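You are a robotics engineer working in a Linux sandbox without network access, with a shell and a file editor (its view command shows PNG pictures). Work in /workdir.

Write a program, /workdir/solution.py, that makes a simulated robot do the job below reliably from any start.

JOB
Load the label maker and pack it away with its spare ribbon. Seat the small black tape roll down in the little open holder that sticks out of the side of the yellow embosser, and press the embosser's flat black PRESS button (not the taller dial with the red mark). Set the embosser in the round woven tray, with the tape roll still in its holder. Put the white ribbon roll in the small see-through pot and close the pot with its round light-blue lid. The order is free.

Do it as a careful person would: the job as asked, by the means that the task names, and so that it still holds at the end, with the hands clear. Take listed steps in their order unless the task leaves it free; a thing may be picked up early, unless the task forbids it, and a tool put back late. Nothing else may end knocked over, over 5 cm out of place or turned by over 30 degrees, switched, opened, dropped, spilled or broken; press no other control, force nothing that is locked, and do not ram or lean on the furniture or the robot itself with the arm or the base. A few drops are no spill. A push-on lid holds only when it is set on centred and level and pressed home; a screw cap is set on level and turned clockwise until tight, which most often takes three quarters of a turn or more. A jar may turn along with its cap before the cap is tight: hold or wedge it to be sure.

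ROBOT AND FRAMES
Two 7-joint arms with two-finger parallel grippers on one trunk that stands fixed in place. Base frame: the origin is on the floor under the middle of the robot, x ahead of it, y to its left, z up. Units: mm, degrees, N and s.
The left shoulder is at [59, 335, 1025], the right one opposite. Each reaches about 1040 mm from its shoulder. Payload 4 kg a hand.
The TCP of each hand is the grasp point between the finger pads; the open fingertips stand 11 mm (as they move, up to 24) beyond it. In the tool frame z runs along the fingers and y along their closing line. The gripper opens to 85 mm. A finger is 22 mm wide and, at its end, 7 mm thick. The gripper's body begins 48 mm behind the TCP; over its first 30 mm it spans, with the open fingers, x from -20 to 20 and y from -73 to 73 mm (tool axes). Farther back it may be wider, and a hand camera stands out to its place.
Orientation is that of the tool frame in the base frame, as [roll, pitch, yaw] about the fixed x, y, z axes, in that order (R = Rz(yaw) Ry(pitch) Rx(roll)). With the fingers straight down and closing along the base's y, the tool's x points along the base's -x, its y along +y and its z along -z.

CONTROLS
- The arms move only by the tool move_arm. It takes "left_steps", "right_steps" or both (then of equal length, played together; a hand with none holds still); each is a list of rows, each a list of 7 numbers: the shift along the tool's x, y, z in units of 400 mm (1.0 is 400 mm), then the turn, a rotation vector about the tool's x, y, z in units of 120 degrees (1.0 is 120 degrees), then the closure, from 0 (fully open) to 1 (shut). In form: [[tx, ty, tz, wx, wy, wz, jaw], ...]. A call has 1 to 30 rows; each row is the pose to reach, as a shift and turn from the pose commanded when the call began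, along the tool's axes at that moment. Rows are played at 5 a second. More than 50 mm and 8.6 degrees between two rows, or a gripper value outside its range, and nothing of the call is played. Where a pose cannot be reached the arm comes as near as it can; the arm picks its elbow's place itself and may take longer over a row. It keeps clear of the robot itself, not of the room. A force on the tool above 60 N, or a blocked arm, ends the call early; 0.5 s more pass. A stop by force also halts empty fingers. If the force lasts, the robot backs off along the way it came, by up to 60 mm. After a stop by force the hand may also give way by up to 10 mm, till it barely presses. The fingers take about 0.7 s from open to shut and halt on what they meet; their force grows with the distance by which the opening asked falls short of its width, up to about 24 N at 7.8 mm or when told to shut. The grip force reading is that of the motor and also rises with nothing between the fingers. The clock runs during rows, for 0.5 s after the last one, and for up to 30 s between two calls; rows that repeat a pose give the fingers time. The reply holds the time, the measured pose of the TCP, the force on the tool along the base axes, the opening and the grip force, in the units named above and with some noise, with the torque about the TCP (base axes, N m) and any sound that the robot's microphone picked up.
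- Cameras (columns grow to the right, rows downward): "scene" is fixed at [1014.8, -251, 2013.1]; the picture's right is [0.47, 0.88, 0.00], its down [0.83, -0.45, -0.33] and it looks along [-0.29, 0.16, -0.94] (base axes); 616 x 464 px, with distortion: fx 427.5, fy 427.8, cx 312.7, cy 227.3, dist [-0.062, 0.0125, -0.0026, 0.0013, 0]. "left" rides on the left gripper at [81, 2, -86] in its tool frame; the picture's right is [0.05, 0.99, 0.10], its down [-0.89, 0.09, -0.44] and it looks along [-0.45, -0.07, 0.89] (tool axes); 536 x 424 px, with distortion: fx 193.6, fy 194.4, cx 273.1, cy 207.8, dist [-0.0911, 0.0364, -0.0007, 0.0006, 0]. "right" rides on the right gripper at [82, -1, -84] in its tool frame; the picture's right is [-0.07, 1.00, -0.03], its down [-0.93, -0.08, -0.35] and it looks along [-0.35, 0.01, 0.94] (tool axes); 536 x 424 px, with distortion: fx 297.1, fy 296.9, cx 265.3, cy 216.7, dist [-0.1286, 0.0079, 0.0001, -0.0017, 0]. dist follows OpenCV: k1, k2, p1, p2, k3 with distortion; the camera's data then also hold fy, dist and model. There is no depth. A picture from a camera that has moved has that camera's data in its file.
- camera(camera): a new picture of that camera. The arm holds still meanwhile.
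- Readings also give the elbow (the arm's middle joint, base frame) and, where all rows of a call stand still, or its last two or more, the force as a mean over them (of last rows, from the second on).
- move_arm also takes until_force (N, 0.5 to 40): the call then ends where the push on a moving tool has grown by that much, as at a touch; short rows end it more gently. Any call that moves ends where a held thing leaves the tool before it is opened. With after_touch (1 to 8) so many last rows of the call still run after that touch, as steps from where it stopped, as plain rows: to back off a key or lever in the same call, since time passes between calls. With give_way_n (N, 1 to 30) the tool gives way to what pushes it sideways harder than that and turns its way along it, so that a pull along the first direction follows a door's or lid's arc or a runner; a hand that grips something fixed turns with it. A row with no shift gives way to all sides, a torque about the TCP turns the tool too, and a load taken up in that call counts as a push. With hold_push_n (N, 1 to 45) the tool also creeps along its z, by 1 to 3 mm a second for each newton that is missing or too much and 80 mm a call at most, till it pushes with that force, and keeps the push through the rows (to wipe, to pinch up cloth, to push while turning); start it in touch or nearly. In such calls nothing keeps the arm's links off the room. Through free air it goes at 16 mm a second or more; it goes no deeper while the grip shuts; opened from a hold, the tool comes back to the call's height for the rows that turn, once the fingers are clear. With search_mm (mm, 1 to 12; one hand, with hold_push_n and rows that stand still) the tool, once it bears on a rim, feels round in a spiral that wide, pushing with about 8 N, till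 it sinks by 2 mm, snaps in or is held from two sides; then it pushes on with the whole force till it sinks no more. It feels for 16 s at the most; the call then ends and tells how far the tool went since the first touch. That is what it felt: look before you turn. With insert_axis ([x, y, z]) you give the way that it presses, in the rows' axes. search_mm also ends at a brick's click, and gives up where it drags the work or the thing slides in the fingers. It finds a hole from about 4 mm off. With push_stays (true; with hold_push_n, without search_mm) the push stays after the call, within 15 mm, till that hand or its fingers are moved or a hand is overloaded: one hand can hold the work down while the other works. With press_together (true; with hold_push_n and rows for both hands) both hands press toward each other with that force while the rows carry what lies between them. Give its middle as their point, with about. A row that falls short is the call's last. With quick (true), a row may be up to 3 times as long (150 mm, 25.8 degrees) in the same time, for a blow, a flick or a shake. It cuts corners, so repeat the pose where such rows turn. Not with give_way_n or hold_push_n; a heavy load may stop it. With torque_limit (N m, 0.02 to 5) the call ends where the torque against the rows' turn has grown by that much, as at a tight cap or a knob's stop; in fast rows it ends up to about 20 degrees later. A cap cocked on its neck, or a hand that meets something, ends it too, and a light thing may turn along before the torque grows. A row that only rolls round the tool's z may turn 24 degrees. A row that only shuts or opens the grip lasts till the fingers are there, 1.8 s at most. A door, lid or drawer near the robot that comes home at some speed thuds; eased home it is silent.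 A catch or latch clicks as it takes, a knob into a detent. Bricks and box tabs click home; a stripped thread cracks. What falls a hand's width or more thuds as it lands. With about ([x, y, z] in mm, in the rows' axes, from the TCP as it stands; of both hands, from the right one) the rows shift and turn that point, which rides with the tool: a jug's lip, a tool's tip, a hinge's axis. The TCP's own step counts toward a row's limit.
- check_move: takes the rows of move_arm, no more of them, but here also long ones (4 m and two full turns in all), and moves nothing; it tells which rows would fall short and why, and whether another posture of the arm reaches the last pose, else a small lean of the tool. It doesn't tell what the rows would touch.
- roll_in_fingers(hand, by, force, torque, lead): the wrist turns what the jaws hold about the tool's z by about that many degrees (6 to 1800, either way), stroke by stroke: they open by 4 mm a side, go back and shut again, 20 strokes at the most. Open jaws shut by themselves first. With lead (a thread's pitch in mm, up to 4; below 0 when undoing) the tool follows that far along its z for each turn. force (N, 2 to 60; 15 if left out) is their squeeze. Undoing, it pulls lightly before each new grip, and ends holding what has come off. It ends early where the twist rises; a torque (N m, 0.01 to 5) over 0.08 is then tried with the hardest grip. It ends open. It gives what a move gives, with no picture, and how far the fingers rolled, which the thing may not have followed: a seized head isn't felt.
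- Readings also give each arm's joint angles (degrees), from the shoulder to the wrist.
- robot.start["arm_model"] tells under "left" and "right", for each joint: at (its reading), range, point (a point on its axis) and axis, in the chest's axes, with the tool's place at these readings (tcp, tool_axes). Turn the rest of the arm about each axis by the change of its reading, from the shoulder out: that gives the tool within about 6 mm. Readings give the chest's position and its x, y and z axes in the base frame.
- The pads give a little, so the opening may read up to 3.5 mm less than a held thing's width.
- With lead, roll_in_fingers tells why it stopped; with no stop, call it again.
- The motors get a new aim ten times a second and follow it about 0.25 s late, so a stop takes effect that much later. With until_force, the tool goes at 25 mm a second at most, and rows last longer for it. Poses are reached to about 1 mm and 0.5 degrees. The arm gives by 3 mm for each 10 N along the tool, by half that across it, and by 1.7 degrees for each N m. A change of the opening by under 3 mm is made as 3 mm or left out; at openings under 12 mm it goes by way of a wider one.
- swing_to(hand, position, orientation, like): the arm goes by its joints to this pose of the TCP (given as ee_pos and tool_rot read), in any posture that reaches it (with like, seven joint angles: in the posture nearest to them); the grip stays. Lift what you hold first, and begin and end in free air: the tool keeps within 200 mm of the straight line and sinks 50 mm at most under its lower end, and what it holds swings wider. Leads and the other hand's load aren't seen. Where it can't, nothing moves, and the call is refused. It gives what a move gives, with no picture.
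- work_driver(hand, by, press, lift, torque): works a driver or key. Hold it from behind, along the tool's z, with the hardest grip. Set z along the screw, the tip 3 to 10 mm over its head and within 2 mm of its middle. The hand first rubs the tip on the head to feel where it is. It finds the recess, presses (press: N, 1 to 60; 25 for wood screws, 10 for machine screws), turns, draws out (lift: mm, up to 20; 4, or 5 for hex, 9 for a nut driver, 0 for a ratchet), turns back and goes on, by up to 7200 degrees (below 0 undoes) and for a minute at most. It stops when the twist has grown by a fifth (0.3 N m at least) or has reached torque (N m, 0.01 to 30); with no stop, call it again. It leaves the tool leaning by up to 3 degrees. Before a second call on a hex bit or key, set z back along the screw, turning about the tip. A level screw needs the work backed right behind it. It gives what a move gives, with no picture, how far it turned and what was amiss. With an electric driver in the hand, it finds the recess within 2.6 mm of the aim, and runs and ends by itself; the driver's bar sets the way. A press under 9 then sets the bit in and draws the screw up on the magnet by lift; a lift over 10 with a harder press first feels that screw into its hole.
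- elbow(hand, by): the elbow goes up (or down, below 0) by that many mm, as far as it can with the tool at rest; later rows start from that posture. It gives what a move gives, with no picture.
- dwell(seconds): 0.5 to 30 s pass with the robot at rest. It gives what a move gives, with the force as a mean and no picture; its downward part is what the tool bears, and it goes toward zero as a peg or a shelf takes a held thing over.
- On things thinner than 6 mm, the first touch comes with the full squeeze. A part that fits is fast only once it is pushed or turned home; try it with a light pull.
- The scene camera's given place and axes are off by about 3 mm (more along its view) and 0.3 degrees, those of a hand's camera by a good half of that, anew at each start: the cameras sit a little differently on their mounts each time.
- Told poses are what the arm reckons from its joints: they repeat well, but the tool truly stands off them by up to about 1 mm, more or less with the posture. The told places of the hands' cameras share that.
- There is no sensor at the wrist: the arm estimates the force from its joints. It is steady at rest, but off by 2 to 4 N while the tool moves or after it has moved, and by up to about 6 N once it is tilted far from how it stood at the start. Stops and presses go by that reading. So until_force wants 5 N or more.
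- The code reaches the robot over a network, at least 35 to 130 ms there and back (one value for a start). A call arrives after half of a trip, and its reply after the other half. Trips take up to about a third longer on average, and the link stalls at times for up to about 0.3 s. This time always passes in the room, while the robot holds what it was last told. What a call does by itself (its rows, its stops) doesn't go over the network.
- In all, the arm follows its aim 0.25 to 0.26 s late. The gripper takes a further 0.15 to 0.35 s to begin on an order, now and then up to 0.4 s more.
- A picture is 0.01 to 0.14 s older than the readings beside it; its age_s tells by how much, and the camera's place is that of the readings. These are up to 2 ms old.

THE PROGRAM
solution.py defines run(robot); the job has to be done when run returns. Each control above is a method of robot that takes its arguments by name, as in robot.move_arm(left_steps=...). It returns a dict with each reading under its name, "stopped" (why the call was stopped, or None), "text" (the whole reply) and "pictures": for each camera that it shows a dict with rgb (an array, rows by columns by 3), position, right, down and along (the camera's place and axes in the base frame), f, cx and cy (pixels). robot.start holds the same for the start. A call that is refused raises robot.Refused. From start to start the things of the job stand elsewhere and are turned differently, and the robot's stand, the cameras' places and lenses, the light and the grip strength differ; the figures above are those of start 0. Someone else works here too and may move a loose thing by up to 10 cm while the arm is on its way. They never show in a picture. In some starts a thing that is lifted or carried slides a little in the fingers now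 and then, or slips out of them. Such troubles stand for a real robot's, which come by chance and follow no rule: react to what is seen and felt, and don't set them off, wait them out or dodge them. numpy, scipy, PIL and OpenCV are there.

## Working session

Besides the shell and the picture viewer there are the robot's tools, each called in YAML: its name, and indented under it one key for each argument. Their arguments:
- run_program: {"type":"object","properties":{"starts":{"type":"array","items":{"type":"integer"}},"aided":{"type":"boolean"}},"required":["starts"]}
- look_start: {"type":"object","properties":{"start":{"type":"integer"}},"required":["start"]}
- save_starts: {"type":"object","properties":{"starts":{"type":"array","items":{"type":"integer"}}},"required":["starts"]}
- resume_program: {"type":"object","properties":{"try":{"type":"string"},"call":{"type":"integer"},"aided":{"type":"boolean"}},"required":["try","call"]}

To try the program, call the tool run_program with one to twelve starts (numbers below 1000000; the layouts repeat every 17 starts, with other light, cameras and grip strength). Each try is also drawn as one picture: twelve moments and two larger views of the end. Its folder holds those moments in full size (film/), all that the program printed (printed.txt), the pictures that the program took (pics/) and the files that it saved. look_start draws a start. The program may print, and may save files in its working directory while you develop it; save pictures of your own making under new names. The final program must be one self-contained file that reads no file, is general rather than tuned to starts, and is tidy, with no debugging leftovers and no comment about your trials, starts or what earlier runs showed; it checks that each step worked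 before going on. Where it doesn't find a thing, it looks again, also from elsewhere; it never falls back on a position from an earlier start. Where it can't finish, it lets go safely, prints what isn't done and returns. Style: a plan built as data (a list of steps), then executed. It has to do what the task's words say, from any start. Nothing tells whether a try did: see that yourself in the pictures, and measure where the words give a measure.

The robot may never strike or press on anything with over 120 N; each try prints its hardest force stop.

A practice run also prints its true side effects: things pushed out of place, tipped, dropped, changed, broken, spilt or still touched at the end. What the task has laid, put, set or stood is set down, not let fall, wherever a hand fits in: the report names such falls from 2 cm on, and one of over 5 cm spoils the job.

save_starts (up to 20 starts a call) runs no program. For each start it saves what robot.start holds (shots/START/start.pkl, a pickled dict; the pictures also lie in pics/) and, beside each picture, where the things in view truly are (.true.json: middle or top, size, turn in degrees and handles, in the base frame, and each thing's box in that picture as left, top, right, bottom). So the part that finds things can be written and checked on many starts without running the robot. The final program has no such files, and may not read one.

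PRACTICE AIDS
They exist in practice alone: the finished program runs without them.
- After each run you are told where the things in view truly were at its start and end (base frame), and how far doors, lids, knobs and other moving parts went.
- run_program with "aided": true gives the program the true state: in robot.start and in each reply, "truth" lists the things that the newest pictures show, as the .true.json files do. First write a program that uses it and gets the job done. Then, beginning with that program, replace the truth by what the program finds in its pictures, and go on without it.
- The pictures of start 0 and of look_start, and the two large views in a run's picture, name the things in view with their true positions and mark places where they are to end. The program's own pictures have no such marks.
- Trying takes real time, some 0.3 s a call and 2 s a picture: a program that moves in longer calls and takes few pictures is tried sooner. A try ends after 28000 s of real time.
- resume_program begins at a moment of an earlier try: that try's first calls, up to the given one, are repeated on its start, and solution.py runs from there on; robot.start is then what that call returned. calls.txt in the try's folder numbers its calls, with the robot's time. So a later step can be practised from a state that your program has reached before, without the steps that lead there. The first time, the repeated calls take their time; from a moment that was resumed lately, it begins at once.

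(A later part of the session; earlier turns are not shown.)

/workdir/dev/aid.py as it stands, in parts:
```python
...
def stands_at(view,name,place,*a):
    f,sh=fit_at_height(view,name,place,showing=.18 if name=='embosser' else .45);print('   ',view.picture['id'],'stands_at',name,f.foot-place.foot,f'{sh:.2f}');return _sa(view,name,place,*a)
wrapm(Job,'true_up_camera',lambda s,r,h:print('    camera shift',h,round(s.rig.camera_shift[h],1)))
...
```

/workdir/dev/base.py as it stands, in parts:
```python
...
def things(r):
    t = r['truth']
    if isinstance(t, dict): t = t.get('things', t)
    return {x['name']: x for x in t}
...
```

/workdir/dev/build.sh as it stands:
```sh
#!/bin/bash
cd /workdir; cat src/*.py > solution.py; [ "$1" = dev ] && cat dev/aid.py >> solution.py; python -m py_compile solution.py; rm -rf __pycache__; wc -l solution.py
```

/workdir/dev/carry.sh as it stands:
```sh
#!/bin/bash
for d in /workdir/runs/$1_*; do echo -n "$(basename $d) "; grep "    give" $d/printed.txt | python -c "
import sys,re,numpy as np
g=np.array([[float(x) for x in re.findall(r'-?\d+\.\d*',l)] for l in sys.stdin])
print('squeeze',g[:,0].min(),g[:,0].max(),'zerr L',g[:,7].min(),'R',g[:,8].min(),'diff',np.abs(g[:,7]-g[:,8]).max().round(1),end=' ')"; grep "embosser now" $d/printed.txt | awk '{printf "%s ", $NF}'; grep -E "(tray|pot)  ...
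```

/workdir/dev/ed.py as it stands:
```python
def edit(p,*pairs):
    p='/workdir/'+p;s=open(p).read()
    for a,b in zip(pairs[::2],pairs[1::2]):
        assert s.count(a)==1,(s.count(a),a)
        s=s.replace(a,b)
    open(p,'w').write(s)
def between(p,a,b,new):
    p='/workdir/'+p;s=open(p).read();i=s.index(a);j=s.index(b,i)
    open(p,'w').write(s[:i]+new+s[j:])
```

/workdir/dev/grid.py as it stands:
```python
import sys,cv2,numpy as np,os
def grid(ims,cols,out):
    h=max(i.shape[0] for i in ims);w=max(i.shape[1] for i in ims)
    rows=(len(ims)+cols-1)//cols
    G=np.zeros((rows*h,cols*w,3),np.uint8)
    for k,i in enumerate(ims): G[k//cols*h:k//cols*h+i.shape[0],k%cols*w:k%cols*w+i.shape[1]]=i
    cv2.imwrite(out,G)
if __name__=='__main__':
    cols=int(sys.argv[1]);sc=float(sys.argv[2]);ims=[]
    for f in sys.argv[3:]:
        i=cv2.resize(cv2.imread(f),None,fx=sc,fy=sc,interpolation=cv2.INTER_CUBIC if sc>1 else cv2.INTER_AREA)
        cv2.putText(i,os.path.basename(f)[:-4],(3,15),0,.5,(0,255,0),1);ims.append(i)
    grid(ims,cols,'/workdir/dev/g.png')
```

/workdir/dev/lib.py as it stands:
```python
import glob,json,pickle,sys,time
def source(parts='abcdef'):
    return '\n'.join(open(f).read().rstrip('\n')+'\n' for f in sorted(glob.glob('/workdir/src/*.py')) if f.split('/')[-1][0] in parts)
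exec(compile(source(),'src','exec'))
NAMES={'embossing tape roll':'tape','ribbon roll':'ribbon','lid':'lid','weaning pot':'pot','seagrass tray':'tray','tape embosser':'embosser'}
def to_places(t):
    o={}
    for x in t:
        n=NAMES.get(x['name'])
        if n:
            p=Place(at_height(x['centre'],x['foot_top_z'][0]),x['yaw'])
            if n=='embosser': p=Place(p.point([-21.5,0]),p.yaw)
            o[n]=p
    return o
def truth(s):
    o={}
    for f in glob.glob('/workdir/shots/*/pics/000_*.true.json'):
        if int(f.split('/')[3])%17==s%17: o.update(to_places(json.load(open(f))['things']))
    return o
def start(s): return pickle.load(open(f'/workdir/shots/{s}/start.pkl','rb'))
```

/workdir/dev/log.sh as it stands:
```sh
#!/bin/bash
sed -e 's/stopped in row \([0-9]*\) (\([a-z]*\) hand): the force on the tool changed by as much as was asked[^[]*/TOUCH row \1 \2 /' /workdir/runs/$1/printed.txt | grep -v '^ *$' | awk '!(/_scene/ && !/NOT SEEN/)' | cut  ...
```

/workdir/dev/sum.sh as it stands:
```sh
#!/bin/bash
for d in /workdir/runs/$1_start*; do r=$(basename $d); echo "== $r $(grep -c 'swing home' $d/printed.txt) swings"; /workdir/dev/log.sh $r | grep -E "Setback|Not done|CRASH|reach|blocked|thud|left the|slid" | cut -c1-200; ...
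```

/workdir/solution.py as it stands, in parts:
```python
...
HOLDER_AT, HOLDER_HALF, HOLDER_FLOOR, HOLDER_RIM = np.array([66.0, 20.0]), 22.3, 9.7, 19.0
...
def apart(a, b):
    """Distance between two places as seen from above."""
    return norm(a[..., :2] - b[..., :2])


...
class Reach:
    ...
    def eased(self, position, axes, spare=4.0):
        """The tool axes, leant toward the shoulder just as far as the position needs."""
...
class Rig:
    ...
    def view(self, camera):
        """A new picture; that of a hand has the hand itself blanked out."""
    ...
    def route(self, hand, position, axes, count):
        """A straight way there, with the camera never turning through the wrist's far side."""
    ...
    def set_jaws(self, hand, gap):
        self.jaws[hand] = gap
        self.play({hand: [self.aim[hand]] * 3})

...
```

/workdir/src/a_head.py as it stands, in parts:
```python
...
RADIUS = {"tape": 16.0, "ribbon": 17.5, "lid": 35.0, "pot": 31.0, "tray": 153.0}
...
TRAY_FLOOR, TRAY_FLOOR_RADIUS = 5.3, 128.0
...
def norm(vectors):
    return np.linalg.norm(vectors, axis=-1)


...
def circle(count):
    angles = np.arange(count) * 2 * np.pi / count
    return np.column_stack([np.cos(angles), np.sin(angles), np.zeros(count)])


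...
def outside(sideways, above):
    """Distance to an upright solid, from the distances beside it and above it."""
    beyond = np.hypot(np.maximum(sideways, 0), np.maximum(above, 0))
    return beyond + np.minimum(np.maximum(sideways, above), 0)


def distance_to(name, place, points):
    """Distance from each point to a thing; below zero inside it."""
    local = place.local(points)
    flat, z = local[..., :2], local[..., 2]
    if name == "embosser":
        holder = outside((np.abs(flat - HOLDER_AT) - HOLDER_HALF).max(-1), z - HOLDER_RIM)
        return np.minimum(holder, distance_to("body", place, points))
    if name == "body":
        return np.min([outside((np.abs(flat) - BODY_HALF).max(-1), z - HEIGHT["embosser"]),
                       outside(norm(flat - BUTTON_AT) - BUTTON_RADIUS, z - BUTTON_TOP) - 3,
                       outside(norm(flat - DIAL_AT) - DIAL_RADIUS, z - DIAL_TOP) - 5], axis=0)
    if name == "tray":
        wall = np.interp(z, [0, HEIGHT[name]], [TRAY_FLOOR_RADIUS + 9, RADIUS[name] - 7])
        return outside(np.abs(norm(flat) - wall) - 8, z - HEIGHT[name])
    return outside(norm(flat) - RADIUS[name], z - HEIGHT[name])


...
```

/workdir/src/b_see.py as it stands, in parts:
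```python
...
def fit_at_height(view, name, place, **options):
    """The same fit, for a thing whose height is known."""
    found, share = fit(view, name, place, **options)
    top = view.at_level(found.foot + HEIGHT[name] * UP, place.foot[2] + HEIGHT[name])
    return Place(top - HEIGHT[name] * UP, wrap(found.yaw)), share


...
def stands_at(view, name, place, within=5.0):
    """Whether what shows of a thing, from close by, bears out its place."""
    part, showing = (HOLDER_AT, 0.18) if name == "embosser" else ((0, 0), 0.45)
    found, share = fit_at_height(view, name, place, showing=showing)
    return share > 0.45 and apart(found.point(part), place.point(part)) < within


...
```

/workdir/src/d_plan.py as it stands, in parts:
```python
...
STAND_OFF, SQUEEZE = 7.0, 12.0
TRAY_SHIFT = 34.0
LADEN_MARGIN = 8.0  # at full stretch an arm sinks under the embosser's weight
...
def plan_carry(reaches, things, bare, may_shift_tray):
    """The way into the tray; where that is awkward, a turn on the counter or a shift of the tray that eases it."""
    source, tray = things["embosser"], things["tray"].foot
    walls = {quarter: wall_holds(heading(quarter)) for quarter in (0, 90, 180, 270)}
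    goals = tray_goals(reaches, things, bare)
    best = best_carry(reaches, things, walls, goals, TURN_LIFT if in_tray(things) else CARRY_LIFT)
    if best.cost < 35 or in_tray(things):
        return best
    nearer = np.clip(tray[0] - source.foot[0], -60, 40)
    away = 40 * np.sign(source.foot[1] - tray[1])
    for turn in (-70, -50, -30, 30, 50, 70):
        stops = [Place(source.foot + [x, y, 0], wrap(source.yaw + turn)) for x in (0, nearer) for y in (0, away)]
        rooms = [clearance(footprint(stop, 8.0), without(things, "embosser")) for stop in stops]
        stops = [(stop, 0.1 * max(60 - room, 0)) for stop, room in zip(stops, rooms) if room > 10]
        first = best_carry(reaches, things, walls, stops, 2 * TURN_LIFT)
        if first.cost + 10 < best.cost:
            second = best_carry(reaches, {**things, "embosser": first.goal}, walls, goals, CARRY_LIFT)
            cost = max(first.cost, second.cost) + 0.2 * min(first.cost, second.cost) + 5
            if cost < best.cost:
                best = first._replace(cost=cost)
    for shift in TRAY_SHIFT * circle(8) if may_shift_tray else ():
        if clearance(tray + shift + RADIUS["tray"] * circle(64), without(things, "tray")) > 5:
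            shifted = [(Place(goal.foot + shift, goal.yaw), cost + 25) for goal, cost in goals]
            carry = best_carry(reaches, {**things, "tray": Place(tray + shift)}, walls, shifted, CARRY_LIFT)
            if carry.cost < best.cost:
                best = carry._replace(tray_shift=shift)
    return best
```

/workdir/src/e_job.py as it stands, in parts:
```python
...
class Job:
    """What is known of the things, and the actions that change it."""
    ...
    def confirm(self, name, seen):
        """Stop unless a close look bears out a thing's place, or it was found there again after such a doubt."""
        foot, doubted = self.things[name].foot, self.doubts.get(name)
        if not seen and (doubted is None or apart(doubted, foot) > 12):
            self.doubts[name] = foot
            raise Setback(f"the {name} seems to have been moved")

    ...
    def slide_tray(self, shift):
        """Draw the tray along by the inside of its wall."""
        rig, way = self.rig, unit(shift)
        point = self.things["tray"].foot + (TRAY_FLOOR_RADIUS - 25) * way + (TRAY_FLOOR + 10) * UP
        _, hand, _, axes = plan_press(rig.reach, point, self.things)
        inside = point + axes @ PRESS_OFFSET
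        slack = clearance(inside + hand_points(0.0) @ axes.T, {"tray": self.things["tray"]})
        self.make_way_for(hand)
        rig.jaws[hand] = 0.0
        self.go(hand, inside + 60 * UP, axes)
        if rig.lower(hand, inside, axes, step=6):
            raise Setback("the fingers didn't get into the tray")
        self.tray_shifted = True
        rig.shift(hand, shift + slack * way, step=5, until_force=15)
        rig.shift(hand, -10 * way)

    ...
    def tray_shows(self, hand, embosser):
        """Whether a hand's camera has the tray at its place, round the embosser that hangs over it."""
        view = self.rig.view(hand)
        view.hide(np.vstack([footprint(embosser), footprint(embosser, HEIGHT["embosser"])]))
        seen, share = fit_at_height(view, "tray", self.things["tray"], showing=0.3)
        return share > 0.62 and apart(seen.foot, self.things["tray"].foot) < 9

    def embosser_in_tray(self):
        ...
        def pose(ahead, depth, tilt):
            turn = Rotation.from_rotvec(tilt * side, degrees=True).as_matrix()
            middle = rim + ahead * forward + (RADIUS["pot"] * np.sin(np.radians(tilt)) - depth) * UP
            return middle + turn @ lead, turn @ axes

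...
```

```bash
cd /workdir/dev && python - <<'EOF'
from ed import *
edit('src/a_head.py','''[TRAY_FLOOR_RADIUS + 9, RADIUS[name] - 7])
        return outside(np.abs(norm(flat) - wall) - 8,''','''[TRAY_FLOOR_RADIUS + 11, RADIUS[name] - 5])
        return outside(np.abs(norm(flat) - wall) - 10,''')
edit('src/d_plan.py','TRAY_SHIFT = 34.0','TRAY_SHIFT = 38.0','cost + 25)','cost + 18)')
EOF
python t3.py | grep -v "^     "; (python t15.py tray 1 4 > /tmp/mc_t.txt &  python t15.py embosser 1 5 > /tmp/mc_e.txt; wait); grep -E "BAD|SHIFT|NONE|c[4-9][0-9] " /tmp/mc_t.txt /tmp/mc_e.txt -h; wc -l /tmp/mc_*.txt
```

```text
0 2.5s c20 yaw -105>-110 L66 None r1000 | n180 lean 58 out 24 A h 31 m 18/22 c 100 m 16/11 c 4 | n0 lean 27 out 18 A h 28 m 61/38 c 67 m 74/93 c 22
1 5.9s c41 yaw -5>10 L66 None r930 | n90 lean 38 out 24 A h 27 m 57/73 c 83 m 35/16 c 2 | n-90 lean 27 out 18 A h 26 m 78/56 c 5 m 62/39 c 10
2 2.4s c15 yaw -97>-100 L66 None r923 | n180 lean 46 out 24 A h 29 m 18/32 c 8 m 38/29 c 12 | n0 lean 27 out 18 A h 28 m 69/86 c 29 m 75/94 c 25
3 2.4s c15 yaw -82>-100 L66 None r855 | n180 lean 38 out 24 A h 27 m 44/61 c 63 m 54/34 c 14 | n0 lean 42 out 24 A h 31 m 53/38 c 12 m 21/37 c 17
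4 2.4s c14 yaw -89>-100 L66 None r902 | n180 lean 42 out 24 A h 28 m 29/46 c 11 m 47/28 c 13 | n0 lean 27 out 18 A h 28 m 54/32 c 7 m 70/89 c 25
5 2.4s c13 yaw 100>100 L66 None r882 | n0 lean 38 out 24 A h 30 m 29/48 c 24 m 52/31 c 12 | n180 lean 34 out 24 A h 26 m 64/43 c 28 m 95/91 c 19
6 2.4s c15 yaw 88>90 L66 None r869 | n0 lean 38 out 24 A h 30 m 40/57 c 98 m 53/42 c 20 | n180 lean 21 out 18 A h 24 m 50/26 c 7 m 91/71 c 21
7 3.4s c30 yaw 100>100 L66 [-26.87005769 -26.87005769   0.        ] r875 | n0 lean 38 out 24 A h 30 m 36/55 c 76 m 57/39 c 20 | n180 lean 34 out 24 A h 26 m 56/35 c -4 m 93/93 c 3
7 2.3s c10 yaw 100>100 L66 None r877 | n0 lean 46 out 24 A h 31 m 37/52 c 15 m 33/49 c 15 | n180 lean 21 out 18 A h 24 m 78/55 c 11 m 59/34 c 23
8 2.7s c34 yaw -28>-20 L66 None r987 | n90 lean 54 out 24 A h 30 m 42/48 c 76 m 24/19 c 7 | n-90 lean 12 out 12 A h 22 m 90/69 c 8 m 56/30 c 4
9 2.4s c12 yaw -103>-100 L66 None r965 | n180 lean 52 out 30 A h 29 m 34/42 c 41 m 22/25 c 10 | n0 lean 27 out 18 A h 28 m 67/82 c 19 m 79/97 c 13
10 2.3s c24 yaw -88>-110 L66 None r929 | n180 lean 52 out 30 A h 29 m 30/35 c 22 m 41/27 c 3 | n0 lean 38 out 24 A h 30 m 57/43 c 88 m 33/50 c 16
11 2.5s c26 yaw -95>-100 L66 None r971 | n180 lean 52 out 30 A h 29 m 21/30 c 16 m 28/15 c 3 | n0 lean 27 out 18 A h 28 m 56/34 c 9 m 83/88 c 25
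12 6.0s c35 yaw -174>136 L28 None r794 | n-90 lean 43 out 18 A h 29 m 21/29 c 12 m 17/11 c 12 | n90 lean 38 out 24 A h 27 m 62/54 c 27 m 38/44 c 67
12 2.7s c25 yaw 136>80 L66 None r996 | n0 lean 58 out 24 A h 33 m 22/32 c 17 m 18/16 c 6 | n180 lean 54 out 24 A h 30 m 43/30 c 57 m 46/53 c 7
13 2.5s c11 yaw 97>100 L66 None r888 | n0 lean 38 out 30 A h 30 m 40/54 c 43 m 53/35 c 15 | n180 lean 34 out 24 A h 26 m 49/67 c 37 m 95/92 c 16
14 2.4s c19 yaw 94>100 L66 None r866 | n0 lean 34 out 24 A h 29 m 39/58 c 94 m 52/31 c 13 | n180 lean 19 out 18 A h 23 m 45/21 c 4 m 50/26 c 34
15 2.4s c19 yaw -86>-100 L66 None r919 | n180 lean 48 out 30 A h 28 m 23/35 c 41 m 37/35 c 5 | n0 lean 42 out 24 A h 31 m 45/62 c 16 m 38/52 c 17
16 2.3s c11 yaw -85>-100 L66 None r891 | n180 lean 42 out 24 A h 28 m 42/58 c 71 m 47/35 c 13 | n0 lean 46 out 24 A h 31 m 41/39 c 78 m 27/37 c 15
0 tray [72. 13.] SHIFT [-27.  27.] | c34 yaw -105>-120 L66 r1002 m[17.  7. 38. 64.] c[100.   0.  37.  20.] tape 14/3
1 tray [49. -9.] | c45 yaw -5>45 L28 r780 m[57. 39. 11. 19.] c[83. 45. 18. 31.] | c34 yaw 45>110 L66 r981 m[12. 19. 41. 37.] c[100.   1.  30.  12.] tape 16/12
1 tray [62. 26.] | c52 yaw -5>45 L28 r780 m[57. 39. 11. 19.] c[83. 45.  3. 16.] | c40 yaw 45>70 L66 r947 m[25. 27. 51. 36.] c[100.   9.  40.  10.] tape 32/21
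4 tray [ 66. -37.] | c45 yaw -89>-119 L28 r820 m[29. 26. 45. 70.] c[11. 33. 26. 53.] | c38 yaw -119>-110 L66 r976 m[61.  7. 64. 74.] c[ 8.  7. 53. 22.] tape 17/12
6 tray [-40.  32.] SHIFT [-27. -27.] | c14 yaw 88>90 L66 r811 m[66. 34. 26. 86.] c[100.  20.   7.  32.] tape 8/3
7 tray [52. -4.] SHIFT [-27. -27.] | c28 yaw 100>100 L66 r930 m[35. 30. 34. 13.] c[62. 10.  3.  8.] tape 8/9
8 tray [95. 14.] | c57 yaw -28>22 L28 r773 m[36. 41. 46. 30.] c[98. 84. 31. 20.] | c31 yaw 22>52 L28 r752 m[62. 66. 66. 29.] c[72. 67.  4. 20.] | c24 yaw 52>90 L66 r1003 m[57. 15. 35. 33.] c[42.  2. 33. 20.] tape 16/3
8 tray [75. 16.] | c44 yaw -28>22 L28 r773 m[36. 41. 56. 34.] c[98. 84. 26. 14.] | c29 yaw 22>52 L28 r752 m[33. 35. 68. 80.] c[67. 40. 24. 41.] | c19 yaw 52>90 L66 r987 m[68. 19. 35. 51.] c[53.  3. 33. 20.] tape 8/3
9 tray [ 43. -43.] SHIFT [-27.  27.] | c20 yaw -103>-110 L66 r973 m[12. 18. 67. 67.] c[48.  7. 30. 22.] tape 8/6
10 tray [49.  7.] | c43 yaw -88>-110 L66 r962 m[29.  9. 43. 40.] c[13.  1. 89. 16.] tape 13/27
10 tray [ 43. -10.] | c44 yaw -88>-118 L28 r766 m[43. 50. 38. 45.] c[16. 84. 99. 67.] | c37 yaw -118>-110 L66 r968 m[57. 16. 53. 41.] c[59.  4. 75. 16.] tape 12/27
12 tray [42. 14.] | c51 yaw -174>136 L28 r837 m[20. 21. 54. 34.] c[17. 21. 15. 48.] | c40 yaw 136>90 L66 r1015 m[21.  7. 18. 44.] c[26.  2. 14.  4.] tape 18/3
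12 tray [34. 40.] | c44 yaw -174>136 L28 r830 m[20. 28. 54. 33.] c[17. 21. 11. 45.] | c33 yaw 136>90 L66 r991 m[24. 16. 25. 41.] c[27.  3.  4.  4.] tape 15/3
12 tray [58. 22.] SHIFT [-27.  27.] | c45 yaw -174>136 L28 r828 m[20. 31. 43. 53.] c[17. 21. 13. 59.] | c34 yaw 136>90 L66 r982 m[24. 17. 13. 54.] c[27.  3.  5.  7.] tape 14/3
16 tray [ 88. -11.] | c43 yaw -85>-115 L28 r799 m[34. 49. 41. 37.] c[44. 88. 79. 74.] | c37 yaw -115>-110 L66 r966 m[62. 17. 37. 42.] c[75.  4. 89. 16.] tape 14/27
1 embosser [69. -8.] | c44 yaw -5>10 L66 r930 m[20. 16. 22. 63.] c[100.   2.   3.   8.] tape 22/15
1 embosser [49. -9.] | c46 yaw -5>45 L28 r794 m[50. 48. 39. 10.] c[100.  49.   1.  12.] | c16 yaw 45>110 L66 r933 m[29. 28. 37. 80.] c[100.   8.  44.  14.] tape 9/3
3 embosser [ 67. -59.] SHIFT [ -0. -38.] | c18 yaw -82>-100 L66 r878 m[42. 41. 21. 15.] c[99. 13. 10. 15.] tape 10/33
4 embosser [-49.  26.] | c55 yaw -89>-59 L28 r764 m[ 3. 52. 57. 38.] c[-3.  4. 18. 23.] BAD | c13 yaw -59>-100 L66 r902 m[25. 29. 61. 37.] c[14. 12. 12. 17.] tape 6/3
4 embosser [-72.  33.] | c49 yaw -89>-100 L66 r896 m[13. 20. 70. 69.] c[-2.  6. 26. 33.] tape 6/3
5 embosser [ 15. -97.] SHIFT [-27. -27.] | c23 yaw 100>100 L66 r880 m[34. 32. 24. 87.] c[82. 12.  5. 30.] tape 12/21
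5 embosser [  5. -87.] SHIFT [-27. -27.] | c18 yaw 100>100 L66 r880 m[31. 32. 32. 68.] c[74. 12.  6. 12.] tape 12/21
12 embosser [-45. -44.] | c43 yaw -174>-124 L28 r802 m[41. 37. 21. 15.] c[44. 24.  4. 21.] | c31 yaw -124>-120 L66 r999 m[47. 10. 61. 63.] c[ 3.  0. 59. 31.] tape 13/3
12 embosser [68. 16.] | c54 yaw -174>156 L28 r849 m[41. 31. 38. 25.] c[20. 18. 57. 93.] SHIFT [-27.  27.] | c27 yaw 156>160 L66 r1004 m[61. 13. 36. 41.] c[ 8.  4. 95.  2.] tape 5/3
12 embosser [ 34. -83.] | c53 yaw -174>156 L28 r864 m[33. 32. 11. 16.] c[55. 26.  3. 11.] | c33 yaw 156>126 L28 r822 m[25. 31. 37. 39.] c[11.  9. 20. 27.] | c18 yaw 126>90 L66 r997 m[14. 17. 52. 75.] c[37.  2. 20. 12.] tape 8/3
12 embosser [-49. -82.] | c55 yaw -174>156 L28 r844 m[38. 34. 28. 79.] c[51. 37. -1. 33.] | c33 yaw 156>126 L28 r822 m[25. 31. 53. 77.] c[ 8.  9. 22. 27.] | c18 yaw 126>90 L66 r997 m[14. 17. 52. 75.] c[36.  2. 20. 12.] tape 8/3
   85 /tmp/mc_e.txt
   68 /tmp/mc_t.txt
  153 total
```

```bash
cd /workdir/dev && python - <<'EOF'
from ed import *
edit('src/d_plan.py','TRAY_SHIFT = 38.0','TRAY_SHIFTS = np.vstack([22 * circle(8), 37 * circle(8)])',
'for shift in TRAY_SHIFT * circle(8) if may_shift_tray else ():','for shift in TRAY_SHIFTS if may_shift_tray else ():',
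'cost + 18)','cost + 0.6 * norm(shift))')
EOF
python t3.py 1 7 12| grep -v "^     "; cd ..; dev/build.sh dev
```

```text
1 8.2s c41 yaw -5>10 L66 None r930 | n90 lean 38 out 24 A h 27 m 57/73 c 83 m 35/16 c 2 | n-90 lean 27 out 18 A h 26 m 78/56 c 5 m 62/39 c 10
7 4.2s c35 yaw 100>100 L66 [-15.55634919 -15.55634919   0.        ] r876 | n0 lean 38 out 24 A h 30 m 36/55 c 76 m 56/39 c 20 | n180 lean 30 out 18 A h 27 m 56/35 c -4 m 81/98 c 9
12 8.2s c35 yaw -174>136 L28 None r794 | n-90 lean 43 out 18 A h 29 m 21/29 c 12 m 17/11 c 12 | n90 lean 38 out 24 A h 27 m 62/54 c 27 m 38/44 c 67
12 2.7s c25 yaw 136>80 L66 None r996 | n0 lean 58 out 24 A h 33 m 22/32 c 17 m 18/16 c 6 | n180 lean 54 out 24 A h 30 m 43/30 c 57 m 46/53 c 7
1547 solution.py
```

run_program:
  starts: [41]
  aided: true

```text
start 41: the program ran to its end; ended at 268 s after 152 calls; force stops 0; side effects: none; picture: runs/034_start41/film.png
truly, at the start (base frame, mm): embossing tape roll middle [662.0, 65.0, 907.0], turned -22.0 degrees; tape embosser tape bay top [760.0, 48.0, 910.0], turned 100.0 degrees; tape embosser press button middle [747.0, -21.0, 949.0], slid to -0.0 (shut 0.0, open 3.0); tape embosser middle [787.0, 8.0, 923.0], turned 100.0 degrees; seagrass tray middle [733.0, -245.0, 925.0], turned 97.0 degrees; ribbon roll middle [623.0, 18.0, 911.0], turned -118.0 degrees; weaning pot middle [642.0, 199.0, 924.0], turned -85.0 degrees; lid middle [605.0, 332.0, 905.0], turned -88.0 degrees; stain brush middle [697.0, 424.0, 918.0], turned -45.0 degrees
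truly, at the end (base frame, mm): embossing tape roll middle [772.0, -206.0, 923.0], turned 40.0 degrees; tape embosser tape bay top [772.0, -206.0, 916.0], turned 80.0 degrees; tape embosser press button middle [737.0, -267.0, 955.0], slid to -0.0 (shut 0.0, open 3.0); tape embosser middle [785.0, -254.0, 929.0], turned 80.0 degrees; seagrass tray middle [812.0, -285.0, 925.0], turned 98.0 degrees; weaning pot middle [648.0, 199.0, 924.0], turned -83.0 degrees; stained shirt middle [653.0, 619.0, 913.0], turned -80.0 degrees; stain brush middle [697.0, 424.0, 918.0], turned -45.0 degrees; lid middle [648.0, 199.0, 947.0], turned -161.0 degrees
truly, parts that move: tape embosser press button slides from 0 (shut) to 3 (open) mm: -0 at the start, -0 to 3 on the way, -0 at the end; sorting island whites bin turns from 0 (shut) to 38 (open) degrees: -0 at the start, -0 to -0 on the way, -0 at the end; tape embosser size wheel turns from 0 (shut) to 180 (open) degrees: 0 at the start, 0 to 0 on the way, 0 at the end; sorting island colours bin turns from 0 (shut) to 38 (open) degrees: -0 at the start, -0 to -0 on the way, -0 at the end
```

```bash
cd /workdir && dev/sum.sh 034; dev/carry.sh 034; dev/log.sh 034_start41 | grep "carry cost"
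```

```text
== 034_start41 2 swings
034_start41 squeeze 11.9 12.6 zerr L -2.6 R -4.9 diff 2.7 0 4  tray now [ 812. -284.  901.] (was [ 733. -245.  901.])   pot now [648. 199. 901.] (was [642. 199. 901.])  
    carry cost 35 Place(foot=array([ 702.9, -262.7,  904.8]), yaw=100) 66.0 [-15.6 -15.6   0. ]
    carry cost 33 Place(foot=array([791.3,  -9.4, 899.5]), yaw=np.float64(70.30979063712721)) 28.0 None
    carry cost 26 Place(foot=array([ 779. , -274.9,  904.8]), yaw=80) 66.0 None
```

```bash
cd /workdir && dev/log.sh 034_start41 200 | sed -n '/inspect tray/,/move_embosser/p' | head -30; sed -n 22,32p runs/034_start41/calls.txt | cut -c1-200; dev/log.sh 034_start41 200 | sed -n '/put_in_place ribbon/,$p' | head -50
```

```text
#19 t47.7 inspect tray
    021_right tray [ 734.5 -241.7  899.5] -0.0 like 1.00 err [ 1.5  3.3 -1.5] -0.0 tilt 0
#21 t51.0 inspect embosser
    023_right embosser [790.9  -9.6 899.5] 100.4 like 1.43 err [ 0.2  3.6 -1.5] 0.4 tilt 0
    carry cost 35 Place(foot=array([ 702.9, -262.7,  904.8]), yaw=100) 66.0 [-15.6 -15.6   0. ]
    lower short 0.0 give [-0.9  1.7 -0.7]
#27 t67.1 inspect tray
      ~ tray now [ 812. -284.  901.] (was [ 733. -245.  901.]) tilt 0
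    030_right tray [ 813.4 -281.3  899.5] -0.0 like 0.82 err [ 1.4  2.7 -1.5] -0.0 tilt 0
    032_right tray [ 812.8 -281.5  899.5] -0.0 like 1.00 err [ 0.8  2.5 -1.5] -0.0 tilt 0
#32 t71.4 inspect embosser
    034_right embosser [791.3  -9.4 899.5] 100.3 like 1.48 err [ 0.6  3.7 -1.5] 0.3 tilt 0
    carry cost 33 Place(foot=array([791.3,  -9.4, 899.5]), yaw=np.float64(70.30979063712721)) 28.0 None
    037_right stands_at embosser [-3.7 -3.6  0. ] 1.00
    039_right stands_at embosser [-3.5 -3.6  0. ] 0.95
    041_right stands_at embosser [-3.6 -3.6  0. ] 0.70
#41 t88.3 move_embosser
22 53.2 s move_arm
23 53.3 s camera
24 60.0 s move_arm
25 63.4 s move_arm
26 65.5 s move_arm
27 67.1 s move_arm
28 68.7 s move_arm
29 70.0 s move_arm
30 70.1 s camera
31 71.4 s move_arm
32 71.5 s camera
#114 t209.0 put_in_place ribbon
      ~ ribbon now [616. 255. 990.] (was [623.  18. 901.]) tilt 0
    117_left held lean 3 gap 34.9 drift [ 0.4 -0.6  0. ] offset [ -0.7  -0.2 -35.3] true [  0.4   0.  -34.7] tilt 0
    117_left pot [642.6 198.6 899.5] -0.0 like 1.50 err [ 0.6 -0.4 -1.5] -0.0 tilt 0
    lower short 0.0 give [-1.2 -0.6  0.6]
      ~ ribbon now [624. 230. 960.] (was [616. 255. 990.]) tilt 0
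    120_left held lean 3 gap 34.9 drift [ 0.4 -0.6  0. ] offset [ -0.7  -0.2 -35.3] true [  0.8  -0.7 -34.6] tilt 0
    120_left stands_at pot [-0.2 -0.   0. ] 0.97
    lower short 0.0 give [-0.7 -0.6  0.7]
      ~ ribbon now [641. 198. 905.] (was [624. 230. 960.]) tilt 0
    126_left pot [642.5 198.7 899.5] -0.0 like 1.50 err [ 0.5 -0.3 -1.5] -0.0 tilt 0
    126_left stands_at pot [ 0. -0.  0.] 1.00
    126_left ribbon [642.5 198.7 903.5] 0.0 like 0.00 err [ 1.5  0.7 -1.5] 0.0 tilt 0
#126 t224.5 pick_up lid
    128_left lid [606.  331.7 899.5] 0.0 like 1.50 err [ 1.  -0.3 -1.5] 0.0 tilt 0
    lower short 0.0 give [-0.6  0.3  0.5]
    131_left stands_at lid [-0.3 -0.3  0. ] 1.00
#132 t235.7 put_in_place lid
      ~ lid now [ 646.  257. 1005.] (was [605. 332. 901.]) tilt 0
    135_left held lean 3 gap 70.4 drift [ 0.2 -0.5  0. ] offset [ -0.7  -0.6 -19.9] true [  0.1  -0.1 -19.7] tilt 0
    135_left pot [641.7 198.6 899.5] 0.0 like 1.50 err [-0.3 -0.4 -1.5] 0.0 tilt 0
    lower short 0.0 give [-0.7 -0.6  0. ]
      ~ lid now [643. 234. 959.] (was [ 646.  257. 1005.]) tilt 0
    138_left held lean 3 gap 70.4 drift [ 0.2 -0.5  0. ] offset [ -0.7  -0.6 -19.9] true [  0.3  -0.3 -19.4] tilt 0
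    138_left stands_at pot [-0.1  0.1  0. ] 1.00
    #140 t246.9 TOUCH row 9 left [] [([638.5, 201.2, 966.8], [0.1, 1.9, 3.7], 70.4)]
    #141 t248.3 TOUCH row 4 left [] [([638.5, 201.0, 966.8], [-0.8, 0.3, 3.3], 70.4)]
    lower short 12.2 give [0. 0. 0.]
    #144 t256.8 TOUCH row 4 left ['heard: snap'] [([643.1, 192.2, 961.4], [0.4, 0.4, 1.6], 70.4)]
    #145 t258.3 TOUCH row 5 left [] [([642.7, 192.2, 961.4], [-0.5, -1.0, 1.2], 70.4)]
    lower short 8.9 give [0. 0. 0.]
      ~ pot now [648. 199. 901.] (was [642. 199. 901.]) tilt 0
      ~ lid now [648. 199. 942.] (was [643. 234. 959.]) tilt 0
    150_left lid [648.2 198.4 942.5] -0.0 like 1.50 err [ 0.2 -0.6  0.5] -0.0 tilt 0
#151 t267.8 survey
Done: the arms are ready
Done: the counter's height is known
Done: the left camera is trued up
Done: the right camera is trued up
Done: the embosser stands in the tray
Done: the tape roll sits in its holder
Done: the PRESS button has been pressed
Done: the ribbon roll lies in the pot
Done: the pot is closed with its lid
calls 152
```

```bash
cd /workdir/dev && python - <<'EOF'
from ed import *
edit('src/b_see.py','''    part, showing = (HOLDER_AT, 0.18) if name == "embosser" else ((0, 0), 0.45)
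    found, share = fit_at_height(view, name, place, showing=showing)
    return share > 0.45 and''','''    part = HOLDER_AT if name == "embosser" else (0, 0)
    showing, least = {"embosser": (0.18, 0.4), "tray": (0.25, 0.62)}.get(name, (0.45, 0.45))
    found, share = fit_at_height(view, name, place, showing=showing)
    return share > least and''')
edit('src/e_job.py','''        seen, share = fit_at_height(view, "tray", self.things["tray"], showing=0.3)
        return share > 0.62 and apart(seen.foot, self.things["tray"].foot) < 9
''','''        return stands_at(view, "tray", self.things["tray"], 9)
''','''        self.tray_shifted = True
''','''        self.confirm("tray", stands_at(rig.view(hand), "tray", self.things["tray"], 9))
        self.tray_shifted = True
''')
edit('dev/aid.py',"showing=.18 if name=='embosser' else .45","showing={'embosser':.18,'tray':.25}.get(name,.45)")
EOF
cd ..; dev/build.sh dev
cat > dev/drop.py <<'EOF'
# test only: let each small thing fall once somewhere on its way
_rng=np.random.default_rng();_dropped=set();_go=Job.go
def _go2(self,hand,position,axes,**o):
    h=self.held
    if h and h.name not in _dropped:
        _dropped.add(h.name);rig=self.rig
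        goal=(position,rig.reach[hand].eased(position,axes));n=int(norm(position-rig.aim[hand][0])/35)+1
        n=max(n,int(np.degrees(Rotation.from_matrix(rig.aim[hand][1].T@goal[1]).magnitude())/6)+1)
        path=rig.route(hand,*goal,n);k=_rng.integers(0,n);origin,frame=rig.aim[hand]
        rows=[np.r_[(p-origin)@frame/400,Rotation.from_matrix(frame.T@A).as_rotvec(degrees=True)/120,1-(2*RADIUS[h.name]+4)/85 if i>=k else 1-(2*RADIUS[h.name]-4)/85].tolist() for i,(p,A) in enumerate(path+path[-1:]*2)][:30]
        rig.reply=rig.robot.move_arm(**{hand+'_steps':rows});rig.aim[hand]=rig.pose(hand);print('DROP',h.name,k,n);rig.set_jaws(hand,0.)
    _go(self,hand,position,axes,**o)
Job.go=_go2
EOF
cat dev/drop.py >> solution.py
```

```text
1548 solution.py
```

run_program:
  starts: [58]
  aided: true

```text
start 58: the program ran to its end; ended at 331 s after 185 calls; force stops 0; side effects: none; picture: runs/035_start58/film.png
truly, at the start (base frame, mm): embossing tape roll middle [662.0, 65.0, 907.0], turned -22.0 degrees; tape embosser tape bay top [760.0, 48.0, 910.0], turned 100.0 degrees; tape embosser press button middle [747.0, -21.0, 949.0], slid to -0.0 (shut 0.0, open 3.0); tape embosser middle [787.0, 8.0, 923.0], turned 100.0 degrees; seagrass tray middle [733.0, -245.0, 925.0], turned 97.0 degrees; ribbon roll middle [623.0, 18.0, 911.0], turned -118.0 degrees; weaning pot middle [642.0, 199.0, 924.0], turned -85.0 degrees; lid middle [605.0, 332.0, 905.0], turned -88.0 degrees; stain brush middle [697.0, 424.0, 918.0], turned -45.0 degrees
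truly, at the end (base frame, mm): embossing tape roll middle [681.0, -196.0, 923.0], turned -92.0 degrees; tape embosser tape bay top [680.0, -197.0, 916.0], turned 99.0 degrees; tape embosser press button middle [666.0, -267.0, 955.0], slid to -0.0 (shut 0.0, open 3.0); tape embosser middle [707.0, -238.0, 929.0], turned 99.0 degrees; seagrass tray middle [724.0, -254.0, 925.0], turned 98.0 degrees; stained shirt middle [653.0, 619.0, 913.0], turned -80.0 degrees; stain brush middle [697.0, 424.0, 918.0], turned -45.0 degrees; lid middle [643.0, 199.0, 947.0], turned -160.0 degrees; tape embosser size wheel middle [745.0, -254.0, 963.0], turned to 0.0 degrees (shut 0.0, open 180.0)
truly, parts that move: tape embosser press button slides from 0 (shut) to 3 (open) mm: -0 at the start, -0 to 3 on the way, -0 at the end; sorting island whites bin turns from 0 (shut) to 38 (open) degrees: -0 at the start, -0 to -0 on the way, -0 at the end; tape embosser size wheel turns from 0 (shut) to 180 (open) degrees: 0 at the start, 0 to 0 on the way, 0 at the end; sorting island darks bin turns from 0 (shut) to 38 (open) degrees: -0 at the start, -0 to -0 on the way, -0 at the end; sorting island colours bin turns from 0 (shut) to 38 (open) degrees: -0 at the start, -0 to -0 on the way, -0 at the end
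```

```bash
cd /workdir && sed -i 's/|slid"/|slid|DROP|now.*tilt [0-9][0-9]"/' dev/sum.sh; dev/sum.sh 035; dev/carry.sh 035; dev/log.sh 035_start58 | grep -E "carry cost|stands_at tray"
```

```text
== 035_start58 2 swings
DROP tape 10 16
Setback: the tape is not in the fingers
    #107 t205.2  ['heard: thud'] [([609.1, 258.5, 1025.7], [-1.5, -1.0, 1.2], 39.2)]
DROP ribbon 1 10
Setback: the ribbon is not in the fingers
    #139 t255.0  ['heard: thud'] [([642.7, 263.4, 1024.8], [-0.3, 1.2, -0.3], 74.4)]
DROP lid 0 11
Setback: the lid is not in the fingers
035_start58 squeeze 12.6 12.8 zerr L -4.9 R -3.4 diff 2.4 1  tray now [ 725. -257.  901.] (was [ 733. -245.  901.])   tray now [ 724. -254.  901.] (was [ 725. -257.  901.])  
    carry cost 35 Place(foot=array([ 702.4, -263.8,  905.6]), yaw=100) 66.0 [-15.6 -15.6   0. ]
    026_right stands_at tray [-0.4  0.6  0. ] 0.71
    carry cost 23 Place(foot=array([ 709.4, -260.2,  905.6]), yaw=100) 66.0 None
    050_right stands_at tray [-0.5  0.3  0. ] 0.98
```

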